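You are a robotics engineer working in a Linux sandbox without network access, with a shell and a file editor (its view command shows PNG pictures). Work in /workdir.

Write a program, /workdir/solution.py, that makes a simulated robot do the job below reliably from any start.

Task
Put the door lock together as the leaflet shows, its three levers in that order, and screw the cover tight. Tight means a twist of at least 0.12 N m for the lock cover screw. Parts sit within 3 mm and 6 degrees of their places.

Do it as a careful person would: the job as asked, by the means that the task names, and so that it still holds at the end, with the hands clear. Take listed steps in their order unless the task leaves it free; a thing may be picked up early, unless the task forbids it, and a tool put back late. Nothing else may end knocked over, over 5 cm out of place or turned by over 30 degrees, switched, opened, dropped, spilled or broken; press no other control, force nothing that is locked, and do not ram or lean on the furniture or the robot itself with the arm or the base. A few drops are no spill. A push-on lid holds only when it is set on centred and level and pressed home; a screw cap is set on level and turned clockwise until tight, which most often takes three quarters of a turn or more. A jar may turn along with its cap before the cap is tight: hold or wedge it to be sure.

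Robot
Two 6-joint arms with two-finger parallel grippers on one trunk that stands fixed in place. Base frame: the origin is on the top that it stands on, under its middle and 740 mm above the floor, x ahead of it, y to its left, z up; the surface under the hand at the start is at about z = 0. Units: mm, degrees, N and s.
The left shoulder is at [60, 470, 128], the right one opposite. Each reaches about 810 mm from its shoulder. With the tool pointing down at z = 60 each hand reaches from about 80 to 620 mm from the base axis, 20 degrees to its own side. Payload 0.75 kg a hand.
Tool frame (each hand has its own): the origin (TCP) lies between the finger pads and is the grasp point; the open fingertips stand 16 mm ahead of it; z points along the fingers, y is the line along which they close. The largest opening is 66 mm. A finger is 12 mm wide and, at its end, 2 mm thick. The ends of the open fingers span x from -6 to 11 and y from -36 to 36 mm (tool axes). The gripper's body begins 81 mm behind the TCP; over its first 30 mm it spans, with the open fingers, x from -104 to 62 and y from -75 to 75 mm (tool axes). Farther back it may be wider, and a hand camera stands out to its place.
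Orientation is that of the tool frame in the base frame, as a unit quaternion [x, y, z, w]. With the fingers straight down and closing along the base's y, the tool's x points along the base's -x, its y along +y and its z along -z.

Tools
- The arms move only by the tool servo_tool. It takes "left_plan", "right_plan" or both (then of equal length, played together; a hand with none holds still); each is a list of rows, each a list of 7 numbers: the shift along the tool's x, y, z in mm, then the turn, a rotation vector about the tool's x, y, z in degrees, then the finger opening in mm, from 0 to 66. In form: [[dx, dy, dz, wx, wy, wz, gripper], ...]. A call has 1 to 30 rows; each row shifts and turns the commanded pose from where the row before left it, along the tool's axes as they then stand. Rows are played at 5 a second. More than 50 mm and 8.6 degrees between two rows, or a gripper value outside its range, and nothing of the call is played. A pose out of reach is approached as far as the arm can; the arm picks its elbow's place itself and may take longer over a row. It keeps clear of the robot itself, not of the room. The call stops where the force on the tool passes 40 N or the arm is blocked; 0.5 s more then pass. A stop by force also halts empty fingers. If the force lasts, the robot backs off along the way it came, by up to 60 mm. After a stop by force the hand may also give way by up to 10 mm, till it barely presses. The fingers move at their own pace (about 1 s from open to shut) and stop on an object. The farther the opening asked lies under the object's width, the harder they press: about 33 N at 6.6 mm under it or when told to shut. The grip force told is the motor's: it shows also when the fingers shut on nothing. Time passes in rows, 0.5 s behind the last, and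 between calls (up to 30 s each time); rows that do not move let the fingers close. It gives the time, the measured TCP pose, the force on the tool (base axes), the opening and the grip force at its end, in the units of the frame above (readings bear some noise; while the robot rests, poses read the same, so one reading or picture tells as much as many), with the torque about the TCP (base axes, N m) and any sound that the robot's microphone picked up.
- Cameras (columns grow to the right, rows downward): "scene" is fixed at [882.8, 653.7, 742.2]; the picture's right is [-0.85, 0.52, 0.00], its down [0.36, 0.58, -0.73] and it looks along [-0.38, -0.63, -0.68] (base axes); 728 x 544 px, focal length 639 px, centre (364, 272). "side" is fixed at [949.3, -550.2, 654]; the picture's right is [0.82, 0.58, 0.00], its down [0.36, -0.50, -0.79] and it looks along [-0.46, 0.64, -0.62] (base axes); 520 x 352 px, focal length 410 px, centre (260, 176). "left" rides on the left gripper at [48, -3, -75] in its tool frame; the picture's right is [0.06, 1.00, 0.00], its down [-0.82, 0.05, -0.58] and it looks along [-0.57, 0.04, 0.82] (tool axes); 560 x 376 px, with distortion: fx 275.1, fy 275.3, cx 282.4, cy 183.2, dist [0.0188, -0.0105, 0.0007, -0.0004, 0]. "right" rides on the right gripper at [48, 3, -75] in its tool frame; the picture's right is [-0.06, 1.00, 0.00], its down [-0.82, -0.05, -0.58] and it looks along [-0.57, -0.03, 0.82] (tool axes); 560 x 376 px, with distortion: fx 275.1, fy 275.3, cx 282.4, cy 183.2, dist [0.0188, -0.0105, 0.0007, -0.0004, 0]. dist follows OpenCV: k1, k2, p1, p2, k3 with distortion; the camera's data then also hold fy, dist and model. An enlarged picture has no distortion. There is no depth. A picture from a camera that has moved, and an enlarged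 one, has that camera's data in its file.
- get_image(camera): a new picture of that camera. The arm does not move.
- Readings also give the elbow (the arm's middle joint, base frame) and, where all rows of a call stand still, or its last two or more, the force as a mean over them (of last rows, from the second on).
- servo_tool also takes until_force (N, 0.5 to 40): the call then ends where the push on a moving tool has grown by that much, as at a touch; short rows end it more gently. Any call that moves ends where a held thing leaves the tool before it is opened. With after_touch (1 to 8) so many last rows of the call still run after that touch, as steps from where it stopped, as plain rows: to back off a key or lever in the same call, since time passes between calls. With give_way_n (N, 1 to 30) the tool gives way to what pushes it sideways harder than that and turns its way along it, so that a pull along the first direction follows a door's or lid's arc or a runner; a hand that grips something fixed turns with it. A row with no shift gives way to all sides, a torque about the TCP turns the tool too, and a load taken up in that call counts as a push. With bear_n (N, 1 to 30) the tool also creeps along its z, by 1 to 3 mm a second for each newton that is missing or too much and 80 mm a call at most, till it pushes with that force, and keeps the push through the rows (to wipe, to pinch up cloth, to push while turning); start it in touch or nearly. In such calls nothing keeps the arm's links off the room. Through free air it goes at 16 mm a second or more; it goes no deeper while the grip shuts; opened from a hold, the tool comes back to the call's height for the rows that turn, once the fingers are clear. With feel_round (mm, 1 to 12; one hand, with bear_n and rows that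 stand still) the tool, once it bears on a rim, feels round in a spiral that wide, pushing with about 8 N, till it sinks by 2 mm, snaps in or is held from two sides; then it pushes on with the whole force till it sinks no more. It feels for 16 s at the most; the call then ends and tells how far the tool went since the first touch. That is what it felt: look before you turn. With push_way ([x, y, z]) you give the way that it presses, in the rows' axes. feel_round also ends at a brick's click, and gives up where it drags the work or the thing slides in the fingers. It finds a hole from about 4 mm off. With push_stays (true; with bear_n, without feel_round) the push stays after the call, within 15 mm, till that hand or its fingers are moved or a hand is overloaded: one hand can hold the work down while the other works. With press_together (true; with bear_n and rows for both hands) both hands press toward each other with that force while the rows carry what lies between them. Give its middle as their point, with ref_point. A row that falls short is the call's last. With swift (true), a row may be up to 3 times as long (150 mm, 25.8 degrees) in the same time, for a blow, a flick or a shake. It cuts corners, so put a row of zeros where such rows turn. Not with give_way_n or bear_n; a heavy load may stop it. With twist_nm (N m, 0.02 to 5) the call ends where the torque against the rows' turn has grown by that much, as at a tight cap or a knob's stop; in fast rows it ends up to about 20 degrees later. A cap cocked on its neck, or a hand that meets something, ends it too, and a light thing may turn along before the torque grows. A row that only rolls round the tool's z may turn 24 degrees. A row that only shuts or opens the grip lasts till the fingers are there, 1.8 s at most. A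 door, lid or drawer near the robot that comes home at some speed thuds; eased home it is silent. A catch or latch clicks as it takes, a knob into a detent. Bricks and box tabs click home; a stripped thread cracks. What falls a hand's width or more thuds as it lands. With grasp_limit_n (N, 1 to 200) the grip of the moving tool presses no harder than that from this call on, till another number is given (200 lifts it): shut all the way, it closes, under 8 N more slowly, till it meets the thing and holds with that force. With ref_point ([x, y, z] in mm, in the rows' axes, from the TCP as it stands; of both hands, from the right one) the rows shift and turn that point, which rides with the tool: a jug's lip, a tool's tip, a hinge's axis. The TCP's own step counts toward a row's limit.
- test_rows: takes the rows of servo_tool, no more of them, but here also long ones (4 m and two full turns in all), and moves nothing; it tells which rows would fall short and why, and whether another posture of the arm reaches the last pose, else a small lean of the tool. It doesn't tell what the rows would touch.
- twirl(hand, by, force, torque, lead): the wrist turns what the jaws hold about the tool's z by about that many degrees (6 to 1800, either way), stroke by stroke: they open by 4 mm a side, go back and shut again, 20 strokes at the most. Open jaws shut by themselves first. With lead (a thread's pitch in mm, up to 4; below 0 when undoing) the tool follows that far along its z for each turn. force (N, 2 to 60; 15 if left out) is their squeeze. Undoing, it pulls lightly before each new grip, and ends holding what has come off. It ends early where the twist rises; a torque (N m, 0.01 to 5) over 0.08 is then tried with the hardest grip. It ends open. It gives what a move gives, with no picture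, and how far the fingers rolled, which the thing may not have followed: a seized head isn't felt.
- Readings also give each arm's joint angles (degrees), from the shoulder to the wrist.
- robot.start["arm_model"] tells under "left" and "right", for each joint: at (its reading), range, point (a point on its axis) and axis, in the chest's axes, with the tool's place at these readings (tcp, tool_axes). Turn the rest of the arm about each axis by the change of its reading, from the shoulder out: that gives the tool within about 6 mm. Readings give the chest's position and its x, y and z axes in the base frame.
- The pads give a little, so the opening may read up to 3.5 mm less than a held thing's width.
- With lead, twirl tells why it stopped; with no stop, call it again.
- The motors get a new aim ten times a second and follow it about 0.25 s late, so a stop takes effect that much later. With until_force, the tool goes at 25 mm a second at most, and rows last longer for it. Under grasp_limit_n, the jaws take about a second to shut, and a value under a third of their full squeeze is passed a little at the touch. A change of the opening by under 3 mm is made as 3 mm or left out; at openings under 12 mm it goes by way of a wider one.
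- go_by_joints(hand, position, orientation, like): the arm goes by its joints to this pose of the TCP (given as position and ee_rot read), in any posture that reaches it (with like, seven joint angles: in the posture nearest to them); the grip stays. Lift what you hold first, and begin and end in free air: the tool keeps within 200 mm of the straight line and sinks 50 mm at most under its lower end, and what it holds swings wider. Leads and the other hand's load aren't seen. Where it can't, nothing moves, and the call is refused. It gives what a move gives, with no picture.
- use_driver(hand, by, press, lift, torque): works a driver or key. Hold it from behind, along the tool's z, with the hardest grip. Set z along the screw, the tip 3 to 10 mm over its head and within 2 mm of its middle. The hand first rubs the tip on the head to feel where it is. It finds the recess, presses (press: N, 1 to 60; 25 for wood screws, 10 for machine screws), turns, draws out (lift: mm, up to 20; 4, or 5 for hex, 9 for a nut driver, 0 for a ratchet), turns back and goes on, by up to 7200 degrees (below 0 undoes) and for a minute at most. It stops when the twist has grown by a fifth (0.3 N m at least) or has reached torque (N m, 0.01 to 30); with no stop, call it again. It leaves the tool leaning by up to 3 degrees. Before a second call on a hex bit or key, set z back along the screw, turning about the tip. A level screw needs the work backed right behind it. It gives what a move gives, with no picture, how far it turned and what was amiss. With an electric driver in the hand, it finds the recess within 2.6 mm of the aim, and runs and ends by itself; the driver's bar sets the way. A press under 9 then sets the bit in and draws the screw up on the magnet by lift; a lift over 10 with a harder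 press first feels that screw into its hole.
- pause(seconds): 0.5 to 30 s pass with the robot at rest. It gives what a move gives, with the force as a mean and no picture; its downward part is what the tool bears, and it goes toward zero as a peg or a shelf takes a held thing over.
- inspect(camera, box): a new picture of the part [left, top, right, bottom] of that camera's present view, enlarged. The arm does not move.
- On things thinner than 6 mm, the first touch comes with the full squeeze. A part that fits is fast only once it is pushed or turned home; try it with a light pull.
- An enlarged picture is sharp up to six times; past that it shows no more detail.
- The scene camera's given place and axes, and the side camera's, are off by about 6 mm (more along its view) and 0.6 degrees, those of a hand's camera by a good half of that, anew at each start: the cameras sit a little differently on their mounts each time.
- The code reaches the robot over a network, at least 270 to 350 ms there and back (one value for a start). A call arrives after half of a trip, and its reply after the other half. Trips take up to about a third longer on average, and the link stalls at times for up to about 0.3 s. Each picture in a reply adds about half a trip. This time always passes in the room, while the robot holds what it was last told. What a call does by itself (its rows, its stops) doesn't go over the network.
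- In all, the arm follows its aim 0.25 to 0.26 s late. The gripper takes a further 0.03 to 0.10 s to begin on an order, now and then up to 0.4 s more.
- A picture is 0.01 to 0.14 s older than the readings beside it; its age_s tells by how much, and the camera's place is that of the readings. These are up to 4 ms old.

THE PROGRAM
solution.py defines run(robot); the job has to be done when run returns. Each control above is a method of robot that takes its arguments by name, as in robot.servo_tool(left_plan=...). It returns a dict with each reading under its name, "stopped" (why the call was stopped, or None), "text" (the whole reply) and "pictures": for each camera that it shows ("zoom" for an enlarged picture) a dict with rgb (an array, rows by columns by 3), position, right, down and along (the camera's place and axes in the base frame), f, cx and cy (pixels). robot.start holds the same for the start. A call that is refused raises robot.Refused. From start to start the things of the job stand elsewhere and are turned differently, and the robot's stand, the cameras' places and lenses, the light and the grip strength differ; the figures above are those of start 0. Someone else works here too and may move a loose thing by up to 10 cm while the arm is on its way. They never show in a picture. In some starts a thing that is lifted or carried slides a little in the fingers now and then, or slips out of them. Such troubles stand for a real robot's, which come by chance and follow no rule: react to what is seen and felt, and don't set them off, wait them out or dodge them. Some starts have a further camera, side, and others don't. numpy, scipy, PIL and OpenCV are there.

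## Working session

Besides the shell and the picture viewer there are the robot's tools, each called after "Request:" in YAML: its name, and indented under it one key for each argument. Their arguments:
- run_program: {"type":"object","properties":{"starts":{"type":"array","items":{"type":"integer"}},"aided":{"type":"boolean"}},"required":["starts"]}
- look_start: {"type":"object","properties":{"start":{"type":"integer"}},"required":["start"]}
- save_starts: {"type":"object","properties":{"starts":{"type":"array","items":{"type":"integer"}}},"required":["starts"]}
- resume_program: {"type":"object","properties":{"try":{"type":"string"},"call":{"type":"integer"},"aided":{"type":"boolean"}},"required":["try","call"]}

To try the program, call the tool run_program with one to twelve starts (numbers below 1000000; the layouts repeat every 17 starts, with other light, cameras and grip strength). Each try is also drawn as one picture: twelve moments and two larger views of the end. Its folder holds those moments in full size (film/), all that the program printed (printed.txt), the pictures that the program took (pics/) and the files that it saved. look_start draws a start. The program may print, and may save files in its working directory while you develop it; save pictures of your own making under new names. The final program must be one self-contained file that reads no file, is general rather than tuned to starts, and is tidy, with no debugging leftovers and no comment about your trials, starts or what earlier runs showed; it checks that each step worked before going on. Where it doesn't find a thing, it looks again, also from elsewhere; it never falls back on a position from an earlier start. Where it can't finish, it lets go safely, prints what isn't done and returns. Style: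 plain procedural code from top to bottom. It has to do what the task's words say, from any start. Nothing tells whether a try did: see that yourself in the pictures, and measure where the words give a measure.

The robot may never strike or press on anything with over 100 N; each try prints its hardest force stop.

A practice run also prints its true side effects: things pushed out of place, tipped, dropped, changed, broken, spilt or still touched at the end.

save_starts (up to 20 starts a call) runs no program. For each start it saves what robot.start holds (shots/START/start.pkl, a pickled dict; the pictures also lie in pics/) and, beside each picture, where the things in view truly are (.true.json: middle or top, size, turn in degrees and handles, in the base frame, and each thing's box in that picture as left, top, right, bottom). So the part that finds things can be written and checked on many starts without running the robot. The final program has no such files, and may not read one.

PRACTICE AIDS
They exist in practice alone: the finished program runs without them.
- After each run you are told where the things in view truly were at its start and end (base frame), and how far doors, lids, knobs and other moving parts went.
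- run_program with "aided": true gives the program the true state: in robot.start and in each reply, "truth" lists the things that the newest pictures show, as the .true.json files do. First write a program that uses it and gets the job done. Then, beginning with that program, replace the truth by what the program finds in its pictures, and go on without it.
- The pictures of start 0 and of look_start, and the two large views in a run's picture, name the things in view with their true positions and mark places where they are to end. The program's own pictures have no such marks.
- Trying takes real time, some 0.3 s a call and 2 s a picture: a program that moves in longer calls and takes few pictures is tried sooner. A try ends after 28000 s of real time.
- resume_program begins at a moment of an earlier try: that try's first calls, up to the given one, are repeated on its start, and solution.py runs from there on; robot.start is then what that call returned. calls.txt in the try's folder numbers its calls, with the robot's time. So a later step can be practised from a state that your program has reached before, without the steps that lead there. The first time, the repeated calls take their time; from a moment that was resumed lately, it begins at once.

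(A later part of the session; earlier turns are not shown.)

Request:
resume_program:
  try: "029_start7"
  call: 414
  aided: true

```text
start 7: the program ran to its end; ended at 1065 s after 292 calls; force stops 0; side effects: none; picture: runs/032_start7/film.png
truly, at the start (base frame, mm): rim lock case middle [528.0, 20.0, 25.0], turned -164.0 degrees; latch bolt middle [380.0, -155.0, 16.0], turned 2.0 degrees; latch spring middle [587.0, -212.0, 14.0], turned 63.0 degrees; spindle follower middle [432.0, -224.0, 17.0], turned -103.0 degrees; dead bolt middle [432.0, -342.0, 8.0], turned -3.0 degrees; brass lock lever middle [514.0, -280.0, 19.0], turned 85.0 degrees; blued lock lever middle [469.0, -276.0, 19.0], turned 85.0 degrees; copper lock lever middle [559.0, -284.0, 19.0], turned 85.0 degrees; lock cover middle [519.0, 302.0, 23.0], turned -92.0 degrees; lock cover screw middle [603.0, 299.0, 13.0], turned 54.0 degrees; lock cover screw middle [521.0, 176.0, 13.0], turned 151.0 degrees; lock leaflet middle [181.0, 124.0, 133.0], turned 86.0 degrees; short screwdriver middle [397.0, 308.0, 57.0], turned -80.0 degrees; lock cover board middle [476.0, 258.0, 23.0], turned 95.0 degrees; lock parts board middle [459.0, -223.0, 9.0], turned 85.0 degrees
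truly, at the end (base frame, mm): rim lock case middle [381.0, -19.0, 25.0], turned 177.0 degrees; latch bolt middle [412.0, -43.0, 35.0], turned 177.0 degrees; latch spring middle [343.0, -45.0, 33.0], turned 177.0 degrees; spindle follower middle [379.0, -22.0, 36.0], turned -144.0 degrees; dead bolt middle [409.0, 6.0, 36.0], turned 177.0 degrees; brass lock lever middle [388.0, 7.0, 33.0], turned 179.0 degrees; blued lock lever middle [388.0, 7.0, 36.0], turned 177.0 degrees; copper lock lever middle [388.0, 6.0, 39.0], turned 177.0 degrees; lock cover middle [519.0, 302.0, 23.0], turned -92.0 degrees; short screwdriver middle [397.0, 308.0, 57.0], turned -80.0 degrees; laser level middle [230.0, 870.0, 95.0], turned -90.0 degrees; lock cover board middle [476.0, 258.0, 23.0], turned 95.0 degrees; lock parts board middle [459.0, -223.0, 9.0], turned 85.0 degrees
```

```bash
cd /workdir; cat src/10_geometry.py src/20_solids.py src/30_models.py src/40_fit.py
```

```text
import contextlib
import functools
import itertools

import cv2
import numpy as np
from numpy.linalg import inv, norm
from scipy import ndimage
from scipy.spatial import ConvexHull, distance
from scipy.spatial.transform import Rotation

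# ---------------------------------------------------------------- frames (mm, degrees)


def frame(R=None, p=(0, 0, 0)):
    T = np.eye(4)
    T[:3, 3] = p
    if R is not None:
        T[:3, :3] = R
    return T


def turn(vector):
    return frame(cv2.Rodrigues(np.radians(np.asarray(vector, float)))[0])


def turn_of(T):
    return Rotation.from_matrix(T[:3, :3]).as_rotvec(degrees=True)


def shift(x, y, z):
    return frame(None, (x, y, z))


def rx(a):
    return turn((a, 0, 0))


def ry(a):
    return turn((0, a, 0))


def rz(a):
    return turn((0, 0, a))


def apply(T, points):
    return np.asarray(points, float) @ T[:3, :3].T + T[:3, 3]


def unit(v):
    v = np.asarray(v, float)
    return v / np.maximum(norm(v, axis=-1, keepdims=True), 1e-12)


def wrap(a):
    return (a + 180) % 360 - 180


def heading(v):
    return np.degrees(np.arctan2(v[1], v[0]))


def angle(a, b):
    return np.degrees(np.arccos(np.clip(unit(a) @ unit(b), -1, 1)))


def nudged(T, step):
    """T shifted by step[:3] and turned about its own origin by step[3:], both in the outer axes."""
    return frame(turn(step[3:])[:3, :3] @ T[:3, :3], T[:3, 3] + step[:3])


def gap(A, B):
    """The step that nudges A into B."""
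    return np.r_[B[:3, 3] - A[:3, 3], turn_of(B[:3, :3] @ A[:3, :3].T)]


def near(A, B, mm, degrees):
    step = gap(A, B)
    return norm(step[:3]) <= mm and norm(step[3:]) <= degrees


def swing(a, b):
    """The least turn that takes direction a into direction b."""
    axis = np.cross(unit(a), unit(b))
    if norm(axis) < 1e-9:
        axis = np.cross(unit(a), (0.6, 0.8, 0.01))
    return turn(unit(axis) * angle(a, b))


DOWN = ry(180)
UP = np.array([0.0, 0.0, 1.0])

# ---------------------------------------------------------------- shapes as convex solids and their edges


def prism(outline, z0, z1):
    return np.array([(x, y, z) for z in (z0, z1) for x, y in outline], float)


def box(x0, x1, y0, y1, z0, z1):
    return prism([(x0, y0), (x1, y0), (x1, y1), (x0, y1)], z0, z1)


def circle(x, y, r, n=24):
    return [(x + r * np.cos(a), y + r * np.sin(a)) for a in np.arange(n) * 2 * np.pi / n]


def lathe(x, y, *rings, n=24):
    """A convex round body from (radius, height) pairs."""
    return np.array([(*p, z) for r, z in rings for p in circle(x, y, r, n)])


def rod(x, y, r, z0, z1):
    return lathe(x, y, (r, z0), (r, z1))


def rim(outline, z, facing=1):
    """The outline of a hole or mark on a level face."""
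    return np.array([(x, y, z) for x, y in outline], float), UP * facing


def planes_of(points):
    equations = ConvexHull(points).equations
    return equations[np.unique(equations.round(4), axis=0, return_index=True)[1]]


def depth_in(solids, points):
    """How deep each point lies in the union of the solids; below zero outside."""
    return np.max([-(points @ s[:, :3].T + s[:, 3]).max(-1) for s in solids], axis=0)


def shape(bodies, rims=(), spacing=1.5):
    """Solids, and samples along every edge that can show in a picture."""
    corners = np.vstack(list(bodies) + [points for points, _ in rims])
    lines, base = [], 0
    for body in bodies:
        hull = ConvexHull(body)
        for i, neighbours in enumerate(hull.neighbors):
            for k, j in enumerate(neighbours):
                a, b = hull.equations[i, :3], hull.equations[j, :3]
                if i < j and a @ b < 0.9998:
                    lines.append((*(np.delete(hull.simplices[i], k) + base), a, b, True))
        base += len(body)
    for points, facing in rims:
        lines += [(base + i, base + (i + 1) % len(points), facing, facing, False) for i in range(len(points))]
        base += len(points)
    samples = []
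    for i, j, a, b, solid in lines:
        n = max(1, round(norm(corners[j] - corners[i]) / spacing))
        samples += [(i, j, (k + 0.5) / n, a, b, solid) for k in range(n)]
    i, j, part, a, b, solid = (np.array(column) for column in zip(*samples))
    along = corners[j] - corners[i]
    points = corners[i] + along * part[:, None]
    weight = norm(along, axis=1) / np.maximum(1, np.round(norm(along, axis=1) / spacing))
    solids = [planes_of(body) for body in bodies]
    around = np.radians(np.arange(16) * 22.5 + 11)[:, None, None]
    probes = points + 0.1 * (np.cos(around) * a + np.sin(around) * np.cross(unit(along), a))
    filled = sum(depth_in(solids, ring) > 0 for ring in probes)
    smooth = solid & ((a * b).sum(1) > 0.85)
    keep = ~solid | (smooth & (filled <= 8)) | (~smooth & (filled != 8) & (filled < 15))
    edges = dict(points=points, along=unit(along), a=a, b=b, smooth=smooth, weight=weight, i=i, j=j, part=part)
    balls = [(body.mean(0), norm(body - body.mean(0), axis=1).max()) for body in bodies]
    return dict({key: value[keep] for key, value in edges.items()}, solids=solids, balls=balls, corners=corners,
                bodies=bodies, boxes=[(body.min(0), body.max(0)) for body in bodies], skin=np.vstack([points[keep], corners]))


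def apart(one, one_pose, two, two_pose, far=30.0):
    """The gap between two placed models, below zero where they overlap, and no more than far."""
    relative = inv(one_pose) @ two_pose
    for model, other, T in ((one, two, relative), (two, one, inv(relative))):
        points = apply(T, other["skin"])
        low, high = model["corners"].min(0), model["corners"].max(0)
        points = points[((points > low - max(far, 0)) & (points < high + max(far, 0))).all(1)]
        for planes, (low, high) in zip(model["solids"], model["boxes"]) if len(points) else ():
            close = points[((points > low - max(far, 0)) & (points < high + max(far, 0))).all(1)]
            if len(close):
                far = min(far, (close @ planes[:, :3].T + planes[:, 3]).max(1).min())
    return far


def hidden(model, points, eye, grown=-0.06):
    """Which points the model hides from the eye; all in the model's frame."""
    rays = eye - points
    lengths = np.maximum((rays * rays).sum(1), 1e-9)
    out = np.zeros(len(points), bool)
    for planes, (middle, radius) in zip(model["solids"], model["balls"]):
        t = np.clip(((middle - points) * rays).sum(1) / lengths, 0, 1)
        close = np.flatnonzero(~out & (norm(points + t[:, None] * rays - middle, axis=1) < radius + max(grown, 0)))
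        if len(close):
            rate = rays[close] @ planes[:, :3].T
            rate[np.abs(rate) < 1e-9] = 1e-9
            t = (grown - points[close] @ planes[:, :3].T - planes[:, 3]) / rate
            out[close] = np.where(rate < 0, t, 0).max(1).clip(0) < np.where(rate > 0, t, 1).min(1).clip(None, 1)
    return out

# ---------------------------------------------------------------- the things of the job

FLOOR, WALL, PITCH = 28.0, 43.6, 3.385
SCREW_HOLES = [(-32, 2), (54, -12)]
PINS = [(-52, 2), (20, -26)]
BODY = box(-108, 59, -75, 75, -160, -97)


def mirrored(half):
    return half + [(x, -y) for x, y in half[::-1]]


def oblong(x0, x1, y0, y1):
    return [(x0, y0), (x1, y0), (x1, y1), (x0, y1)]


def case_shape():
    bodies = [box(-95, 95, -70, 70, 3.9, 23.5), box(-73, 73, -47, 47, 23.5, FLOOR), rod(2, 2, 10.5, FLOOR, 32.6),
              lathe(5.5, 15.5, (1.55, FLOOR), (1.55, 36.3), (0.95, 37.8)), box(52.1, 56.1, 20, 34, FLOOR, 40.3)]
    bodies += [box(*plan, FLOOR, WALL) for plan in ((-73, 73, -47, -44), (-73, 73, 44, 47), (70, 73, -47, 47),
                                                    (-73, -70, 35.9, 47), (-73, -70, -14.2, 18.2), (-73, -70, -47, -37.9))]
    bodies += [box(8, 15.2, y, y + 3, FLOOR, 32.5) for y in (19.5, 31.5)]
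    bodies += [box(30, 46, y, y + 2, FLOOR, 33.5) for y in (19.3, 32.9)]
    bodies += [rod(x, y, 5.7, FLOOR, 43.8) for x, y in SCREW_HOLES]
    bodies += [lathe(x, y, (2.45, FLOOR), (2.45, 47.6), (1.3, 50)) for x, y in PINS]
    return shape(bodies, [rim(circle(x, y, 2.1), 43.8) for x, y in SCREW_HOLES] + [rim(circle(2, 2, 7.3), 32.6)])


def latch_shape():
    head = np.array([(x, y, z) for y in (-8, 8) for x, z in ((-54, 0), (-26, 0), (-26, 12.2), (-42.8, 12.2), (-54, 2.1))])
    return shape([head, box(-27, 49, -4.05, 4.05, 0, 9.3), box(48, 54, -18, 5, 0, 9)], spacing=1)


def bolt_shape():
    return shape([box(-58, -30.5, -10.9, 10.9, 0, 12.5), box(-31.5, 58, -11.05, 11.05, 0, 3),
                  lathe(4.1, 0, (1.8, 1), (1.8, 12.8), (0.95, 15))], [rim(oblong(30, 49, -2.9, 2.9), 3)], spacing=1)


def lever_shape(gate):
    nose = [(25 + 8.1 * np.cos(a), 8.1 * np.sin(a)) for a in np.radians([90, 60, 30, 1])]
    outline = mirrored([(-33, 6.4), (-31.9, 9), (-29.3, 10.1), (5.1, 10.1)] + nose)
    sides = [[(-20.15, 4.35 * s), (-13.85, 4.35 * s), (-13.85, gate + 2 * s), (-4.15, gate + 2 * s), (-4.15, 4.35 * s),
              (2.15, 4.35 * s)][::s] for s in (1, -1)]
    marks = [rim(mark, z, facing) for mark in (sides[0] + sides[1], circle(25, 0, 2.85)) for z, facing in ((3, 1), (0, -1))]
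    return shape([prism(outline, 0, 3)], marks, spacing=1)


def follower_shape():
    arms = mirrored([(16, 1.5), (15.2, 2.1), (6, 4.2), (-6, 4.2), (-15.2, 2.1), (-16, 1.5)])
    square = oblong(-3.85, 3.85, -3.85, 3.85)
    return shape([rod(0, 0, 8.05, 5.1, 15.2), rod(0, 0, 7.05, 0, 6), prism(arms, 5.4, 10.25)],
                 [rim(square, 15.2), rim(square, 0, -1)], spacing=0.7)


def spring_shape(turns=8, radius=4.25, wire=0.65):
    """A cylinder as an obstacle, and the outline of the coiled wire as edges."""
    model = shape([apply(ry(90), rod(0, 0, 5, -14, 14))])
    part = np.linspace(-0.5, 0.5, int(turns * 24))
    phase = 2 * np.pi * turns * part
    out = np.column_stack([0 * phase, np.cos(phase), np.sin(phase)])
    line = out * radius + np.outer(part, (turns * PITCH, 0, 0))
    along = unit(np.gradient(line, axis=0))
    around = [np.concatenate([np.cos(a) * out + np.sin(a) * np.cross(along, out) for a in np.radians(np.arange(12) * 30 + k)])
              for k in (0, -15, 15)]
    count = len(around[0])
    return dict(model, points=np.tile(line, (12, 1)) + wire * around[0], along=np.tile(along, (12, 1)), a=around[1],
                b=around[2], smooth=np.ones(count, bool), weight=np.full(count, 1.1), balls=[], run=np.tile(line[:, 0], 12),
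                clarity=0.72)


def cover_shape():
    outline = [(x * a, y * b) for x, y in ((73, 44.1), (72.1, 46.2), (70.1, 47.1)) for a in (1, -1) for b in (1, -1)]
    holes = [rim(circle(x, y, 2.83), 2.4) for x, y in SCREW_HOLES + PINS]
    model = shape([prism(outline, 0, 2.4), rod(2, 2, 11.1, 1, 14)], holes + [rim(circle(2, 2, 5.95), 14)])
    return dict(model, weight=model["weight"] * np.where(model["i"] < len(np.vstack(model["bodies"])), 1, 2.5))


def screw_shape():
    return shape([lathe(0, 0, (4.5, 9.9), (4.5, 13), (3.5, 14)), lathe(0, 0, (1.5, 0), (2.3, 1.15), (2.3, 10.4))],
                 [rim(circle(0, 0, 2.95), 14)], spacing=0.5)


def oval(r):
    around = np.array(circle(0, 0, 1, 28))
    return np.sign(around) * np.abs(around) ** 0.75 * (r, 0.935 * r)


def driver_shape():
    grip = [(13.3, 54.7), (16.6, 64.6), (17.2, 76), (17.2, 88), (15.7, 91), (12, 93.3), (6, 94.6), (1, 95)]
    bodies = [np.array([(x, y, z) for r, z in rings for x, y in oval(r)])
              for rings in (grip, [(12.8, 43.7), (14.1, 45.2), (13.3, 54.7)])]
    return shape(bodies + [lathe(0, 0, (0.6, 0), (3, 5), (3, 45))], [rim(oval(17.3), 87.5)], spacing=1)


def board_shape(bodies, rims):
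    """Both boards have one outline, so what stands on them counts for more."""
    model = shape([box(-105, 105, -135, 135, 0, 9)] + bodies, rims, spacing=2)
    return dict(model, weight=model["weight"] * np.where(model["i"] < 8, 0.6, 1.6))


def parts_board_shape():
    bodies = [rod(55, -30, 12, 1, 13.5)] + [box(-66, -40, y - 3, y + 3, 1, 17) for y in (-15, -60, -105)]
    bodies += [box(x - 4, x + 4, 33.3, 46.7, 1, 17) for x in (-45, 45)]
    bodies += [box(45, 65, y, y + 7, 1, 11) for y in (-107, -90)]
    return board_shape(bodies, [rim(circle(55, -30, 7.5), 13.5)])


def tool_board_shape():
    bodies = [box(-85, 5, 60, 90, 1, 25), box(35, 85, 50, 100, 1, 45)]
    bodies += [box(x - 4, x + 4, -95, -25, 1, 17) for x in (-50, 50)]
    return board_shape(bodies, [rim(circle(x, 75, 2.8), 25) for x in (-65, -15)])


def leaflet_shape():
    """A stand whose sloping front is all that shows plainly; its ends tell where it is along the bench."""
    model = shape([np.array([(x, y, z) for x in (-210, 210) for y, z in ((-96, 0), (96, 0), (53.5, 265))], float)], spacing=4)
    front = (model["a"][:, 1] < -0.5) | (model["b"][:, 1] < -0.5)
    return dict(model, weight=model["weight"] * np.where(front, 3 - 2 * np.abs(model["along"][:, 0]), 0.01))


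@functools.cache
def fingers(width):
    """Both fingers in the frame between their tips."""
    w = width / 2
    finger = np.array([(x, w + y, 0) for x in (-5, 5) for y in (0, 1.62)]
                      + [(x, w + y, -46) for x in (-21.5, 14) for y in (4.62, 22.6)])
    model = shape([finger, finger * (1, -1, 1)], spacing=0.6)
    low = model["points"][:, 2] > -41
    model.update({key: model[key][low] for key in ("points", "along", "a", "b", "smooth", "weight")})
    return model


@functools.cache
def gripper(width):
    """The fingers, their roots, the space that the body behind them may take, and its camera."""
    w = width / 2
    root = np.array([(x, w + y, -46) for x in (-21.5, 14) for y in (4.62, 22.6)]
                    + [(x, w + y, -97) for x in (-42, 26) for y in (4, 42)])
    return shape(fingers(width)["bodies"] + [root, root * (1, -1, 1), BODY, box(34, 62, -22, 22, -100, -82)], spacing=2.5)


@functools.cache
def silhouette(width, own):
    """What a hand hides from its own camera, or from another."""
    body = [] if own else [box(-45, 30, -75, 75, -160, -97), box(-108, 62, -20, 20, -160, -90)]
    return dict(shape(gripper(width)["bodies"][:4] + body, spacing=20), margin=0.5)


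FURNITURE = ["case", "parts board", "tool board", "leaflet"]
LEVERS = ["brass lever", "blued lever", "copper lever"]
GATES = (0, 2.2, -2.2)
SCREWS = ["first screw", "second screw"]
MODELS = {"case": case_shape(), "latch": latch_shape(), "follower": follower_shape(), "spring": spring_shape(),
          "dead bolt": bolt_shape(), "cover": cover_shape(), "driver": driver_shape(), "leaflet": leaflet_shape(),
          "parts board": parts_board_shape(), "tool board": tool_board_shape(),
          **dict(zip(LEVERS, map(lever_shape, GATES))), **dict.fromkeys(SCREWS, screw_shape())}
LONG_COIL = spring_shape(13)
MIDDLES = {name: (model["corners"].min(0) + model["corners"].max(0)) / 2 for name, model in MODELS.items()}
SIZES = {name: norm(model["corners"] - MIDDLES[name], axis=1).max() for name, model in MODELS.items()}


def dots(xs, ys, z):
    return np.array([(x, y, z) for x in np.atleast_1d(xs) for y in np.atleast_1d(ys)], float)


def fence(x, y, z):
    return np.vstack([dots(np.linspace(-x, x, 5), (-y, y), z), dots((-x, x), np.linspace(-y, y, 5)[1:-1], z)])


BOARD_PAINT = [("wood", np.vstack([fence(96, 126, 9), fence(50, 65, 9)])), ("grey", fence(117, 147, 0))]
PAINT = {
    "case": [("wood", fence(86, 61, 23.5)), ("grey", fence(58, 34, FLOOR))],
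    "parts board": BOARD_PAINT, "tool board": BOARD_PAINT,
    "leaflet": [("grey", dots(np.linspace(-190, 190, 5), -110, 0))],
    "driver": [("brass", dots((-4, 4), (-4, 4), 92)), ("grey", dots((-4, 4), (-4, 4), 70)), ("brass", dots((-4, 4), 0, 47))],
    "cover": [("brass", dots((-4, 8), (-4, 8), 14)), ("grey", fence(64, 38, 2.4))],
    "latch": [("brass", dots(np.arange(-45, 52, 8), 0, 6)), ("not brass", dots((-15, 10, 35), (-16, 16), 5))],
    "dead bolt": [("brass", dots((-52, -37), (-6, 0, 6), 8)), ("grey", dots((-14, -4, 14, 24, 54), (-6, 6), 3))],
    "follower": [("brass", np.vstack([dots((-11, -5, 5, 11), 0, 8), dots(0, (-5, 5), 8)])), ("not brass", fence(21, 19, 8))],
    "spring": [("steel", dots((-10, -5, 0, 5, 10), 0, 0))],
    **dict.fromkeys(SCREWS, [("steel", np.vstack([dots(0, 0, z) for z in (1, 3, 5, 7, 9)] + [dots((-2, 2), (-2, 2), 12)]))]),
    **{name: [(colour, np.vstack([dots((-28, -24, 7, 12, 17), (-4, 4), 1.5), dots((-11, -7), (-7, 7, -gate or 5), 1.5)])),
              ("not " + colour, np.vstack([dots((-20, 0, 20), (-17, 17), 1.5), dots((-11, -7), gate, 1.5)]))]
       for name, colour, gate in zip(LEVERS, ("brass", "blue", "copper"), GATES)}}


def tilts(rolls, pitches=(0,)):
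    return [ry(pitch) @ rx(roll) for roll in rolls for pitch in pitches]


# The likely and the less likely ways in which a thing may lie.
ATTITUDES = {
    "latch": (tilts([0]), tilts(range(0, 360, 45), (-12, 0, 12))),
    "dead bolt": (tilts([0]), tilts((0, 22, -22, 45, -45, 90, -90, 180), (-12, 0, 12))),
    "follower": (tilts([0, 180]), tilts(range(0, 360, 30), (0, 25, 50, 80))),
    "spring": (tilts(range(0, 360, 90)), tilts(range(0, 360, 90), (20, 45, 90))),
    "cover": (tilts([0]), tilts((-9, 0, 9), (-9, 0, 9))),
    **dict.fromkeys(SCREWS, (tilts([76, 180]), tilts((0, 30, 55, 100, 125, 150)))),
    **dict.fromkeys(LEVERS, (tilts([0]), tilts(range(0, 360, 45), (-14, 0, 14)))),
    "driver": ([rx(98) @ rz(spin) for spin in (0, 90)], tilts((70, 85, 110, 125, 180))),
    **dict.fromkeys(FURNITURE, (tilts([0]),))}
# ---------------------------------------------------------------- fitting shapes to pictures


def view_of(picture):
    """A picture without distortion, with its camera's pose."""
    axes = np.column_stack([picture["right"], picture["down"], picture["along"]])
    pose = frame(Rotation.from_matrix(axes).as_matrix(), picture["position"])
    rgb = picture["rgb"]
    tone = np.log(cv2.GaussianBlur(rgb.astype(np.float32), (0, 0), 0.7) + 22)
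    mix = np.array([[0.33, 0.34, 0.33], [1.0, -1.0, 0.0], [0.5, 0.5, -1.0]], np.float32)
    return dict(rgb=rgb, tone=cv2.transform(tone, mix), pose=pose, told=pose, f=picture["f"],
                centre=np.array([picture["cx"], picture["cy"]]) - 0.5, size=np.array(rgb.shape[1::-1]), blinds=[])


def project(view, points):
    local = (np.asarray(points, float) - view["pose"][:3, 3]) @ view["pose"][:3, :3]
    return view["centre"] + view["f"] * local[..., :2] / np.maximum(local[..., 2:], 1)


def scale_at(view, point):
    """Pixels to the mm."""
    return view["f"] / norm(view["pose"][:3, 3] - point)


def rays_of(view, pixels):
    flat = (np.asarray(pixels, float) - view["centre"]) / view["f"]
    return np.concatenate([flat, np.ones_like(flat[..., :1])], -1) @ view["pose"][:3, :3].T


def on_plane(view, pixels, z):
    rays, eye = rays_of(view, pixels), view["pose"][:3, 3]
    return eye + rays * ((z - eye[2]) / np.minimum(rays[..., 2:], -1e-3))


def inside(view, pixels, margin=3):
    return ((pixels > margin) & (pixels < view["size"] - 1 - margin)).all(-1)


def sample(image, pixels):
    grid = pixels.reshape(len(pixels), -1, 2).astype(np.float32)
    out = cv2.remap(image, grid[..., 0], grid[..., 1], cv2.INTER_LINEAR, borderMode=cv2.BORDER_REPLICATE)
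    return out.reshape(pixels.shape[:-1] + image.shape[2:])


def facing(model, eye):
    """The samples on a sharp edge that faces the eye, or on a round body's outline."""
    rays = eye - model["points"]
    a, b = (rays * model["a"]).sum(1) > 0, (rays * model["b"]).sum(1) > 0
    return np.flatnonzero(np.where(model["smooth"], a != b, a | b))


def showing(model, T, view, others=()):
    """The model's edge samples that the view sees, past its fingers and the other (model, pose) pairs."""
    eye = view["pose"][:3, 3]
    local_eye = apply(inv(T), eye)
    seen = facing(model, local_eye)
    seen = seen[inside(view, project(view, apply(T, model["points"][seen])))]
    seen = seen[~hidden(model, model["points"][seen], local_eye)]
    for other, pose in [(other, view["pose"] @ pose) for other, pose in view["blinds"]] + list(others):
        back = inv(pose)
        seen = seen[~hidden(other, apply(back @ T, model["points"][seen]), apply(back, eye), other.get("margin", -0.1))]
    return seen


def edge_geometry(model, T, view, seen):
    """Pixels and normals of the samples, and how a nudge of T moves them along their normals."""
    points = apply(T, model["points"][seen])
    pixels = project(view, points)
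    run = project(view, points + 0.1 * model["along"][seen] @ T[:3, :3].T) - pixels
    normals = unit(run[:, ::-1] * (1, -1))
    R = view["pose"][:3, :3]
    depth = np.maximum((points - view["pose"][:3, 3]) @ R[:, 2], 1)
    slope = np.column_stack([normals * view["f"], -((pixels - view["centre"]) * normals).sum(1)]) / depth[:, None] @ R.T
    jacobian = np.hstack([slope, np.radians(np.cross(points - T[:3, 3], slope))])
    return pixels, normals, jacobian, model["weight"][seen] * norm(run, axis=1) * 10


def edge_profiles(view, pixels, normals, reach):
    """Edge strength along each normal, at whole pixel steps from -reach to reach."""
    steps = np.arange(-reach - 1, reach + 2)[None, :, None]
    line = pixels[:, None] + steps * normals[:, None]
    side = (normals[:, ::-1] * (1, -1))[:, None]
    rows = [sample(view["tone"], line + k * side) for k in (-1.5, 0, 1.5)]
    mean = sum(rows) / 3
    across = norm(mean[:, 2:] - mean[:, :-2], axis=2)
    return np.maximum(across - 0.5 * norm(rows[2] - rows[0], axis=2)[:, 1:-1], 0)


def edge_offsets(view, pixels, normals, spread):
    """How far along its normal each sample's edge lies, and how clear that edge is (0 to 1)."""
    reach = int(2.2 * spread + 2)
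    strength = edge_profiles(view, pixels, normals, reach)
    low, mid, high = strength[:, :-2], strength[:, 1:-1], strength[:, 2:]
    offsets = np.arange(1 - reach, reach) + 0.5 * (high - low) / np.maximum(2 * mid - low - high, 1e-6)
    clear = np.where((mid >= low) & (mid > high), mid ** 2 / (mid ** 2 + 0.09 ** 2), 0)
    best = np.argmax(clear * np.sqrt(mid) * np.exp(-0.5 * np.minimum(offsets / spread, 9) ** 2), axis=1)
    rows = np.arange(len(pixels))
    return offsets[rows, best].clip(-reach, reach), clear[rows, best]


def evidence(model, T, view, others=(), slack=1.3):
    """The visible edge samples, the length of each in pixels, and how well the picture confirms it."""
    seen = showing(model, T, view, others)
    if len(seen) < 4:
        return seen[:0], np.zeros(0), np.zeros(0)
    pixels, normals, _, length = edge_geometry(model, T, view, seen)
    slack = max(slack, 0.12 * scale_at(view, T[:3, 3]))
    offsets, clear = edge_offsets(view, pixels, normals, slack)
    return seen, length, clear * np.exp(-0.5 * (offsets / slack) ** 2) / model.get("clarity", 1)


def support(model, T, view, others=(), slack=1.3):
    """The share of the visible edges that the picture confirms, and their length in pixels."""
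    _, length, confirmed = evidence(model, T, view, others, slack)
    return float(length @ confirmed / max(length.sum(), 1e-9)), float(length.sum())


def stiffness(mm, degrees):
    return np.diag(1 / np.r_[np.ones(3) * mm, np.ones(3) * degrees] ** 2)


def fit(model, T, view, prior, spread, others=(), anchor=None):
    """Draw the model onto the view's edges. spread is the first search width in mm; prior ties T to anchor.

    Returns the pose and the information that the picture holds about it."""
    anchor = T if anchor is None else anchor
    scale = scale_at(view, T[:3, 3])
    widths = [max(spread * scale, 1.0)]
    while widths[-1] > 1.0:
        widths.append(max(widths[-1] / 1.6, 1.0))
    checked = None
    for width in widths + [1.0]:
        if checked is None or not near(T, checked, 1.0, 2.0):
            checked, visible = T, showing(model, T, view, others)
        seen = visible[::1 + int(len(visible) * width / 2500)]
        if len(seen) < 4:
            return T, np.zeros((6, 6))
        pixels, normals, jacobian, length = edge_geometry(model, T, view, seen)
        offsets, clear = edge_offsets(view, pixels, normals, width)
        jacobian, offsets, weight = jacobian / width, offsets / width, clear * np.minimum(length / 6, 1)
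        step, pull = np.zeros(6), gap(T, anchor)
        for soft in (1.5, 1.0, 0.7, 0.6):
            robust = weight / (1 + ((offsets - jacobian @ step) / soft) ** 2) ** 2
            info = jacobian.T @ (jacobian * robust[:, None])
            step = np.linalg.solve(info + prior, jacobian.T @ (offsets * robust) + prior @ pull)
        T = nudged(T, step)
    edge_error = 0.3 + 0.05 * scale
    return T, info / (1 + robust.sum() / 10) / edge_error ** 2


def fit_coil(T, view, prior, spread, others, anchor):
    """A coil fits as well when it is screwed along itself: try its phases, then find its ends."""
    model = MODELS["spring"]
    fits = [fit(model, T @ rx(roll), view, prior, spread, others, anchor @ rx(roll))[0] for roll in (0, 120, 240)]
    T = max(fits, key=lambda pose: support(model, pose, view, others)[0])
    seen, length, confirmed = evidence(LONG_COIL, T, view, others)
    gains, runs = length * (confirmed - 0.45), LONG_COIL["run"][seen]
    run = max(np.arange(-24, 25) * PITCH / 12, key=lambda x: gains[np.abs(runs - x) < 4 * PITCH].sum() - 4 * abs(x))
    T, info = fit(model, T @ shift(run, 0, 0) @ rx(360 * run / PITCH), view, prior, 0.2, others)
    along = np.r_[T[:3, 0], 0, 0, 0]
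    unrolled = frame((swing(anchor[:3, 0], T[:3, 0]) @ anchor)[:3, :3], T[:3, 3])
    return *support(model, T, view, others), unrolled, np.linalg.solve(np.eye(6) + 0.3 * info @ np.outer(along, along), info)


def fit_thing(name, T, view, prior, spread, others, anchor):
    """Fit a thing from T: the support and edge length found, its pose and the information about it."""
    if name == "spring":
        return fit_coil(T, view, prior, spread, others, anchor)
    T, info = fit(MODELS[name], T, view, prior, spread, others, anchor)
    share, length = support(MODELS[name], T, view, others)
    return (0.8 * share + 0.55 * gleam(name, T, view) if name in SCREWS else share), length, T, info
```

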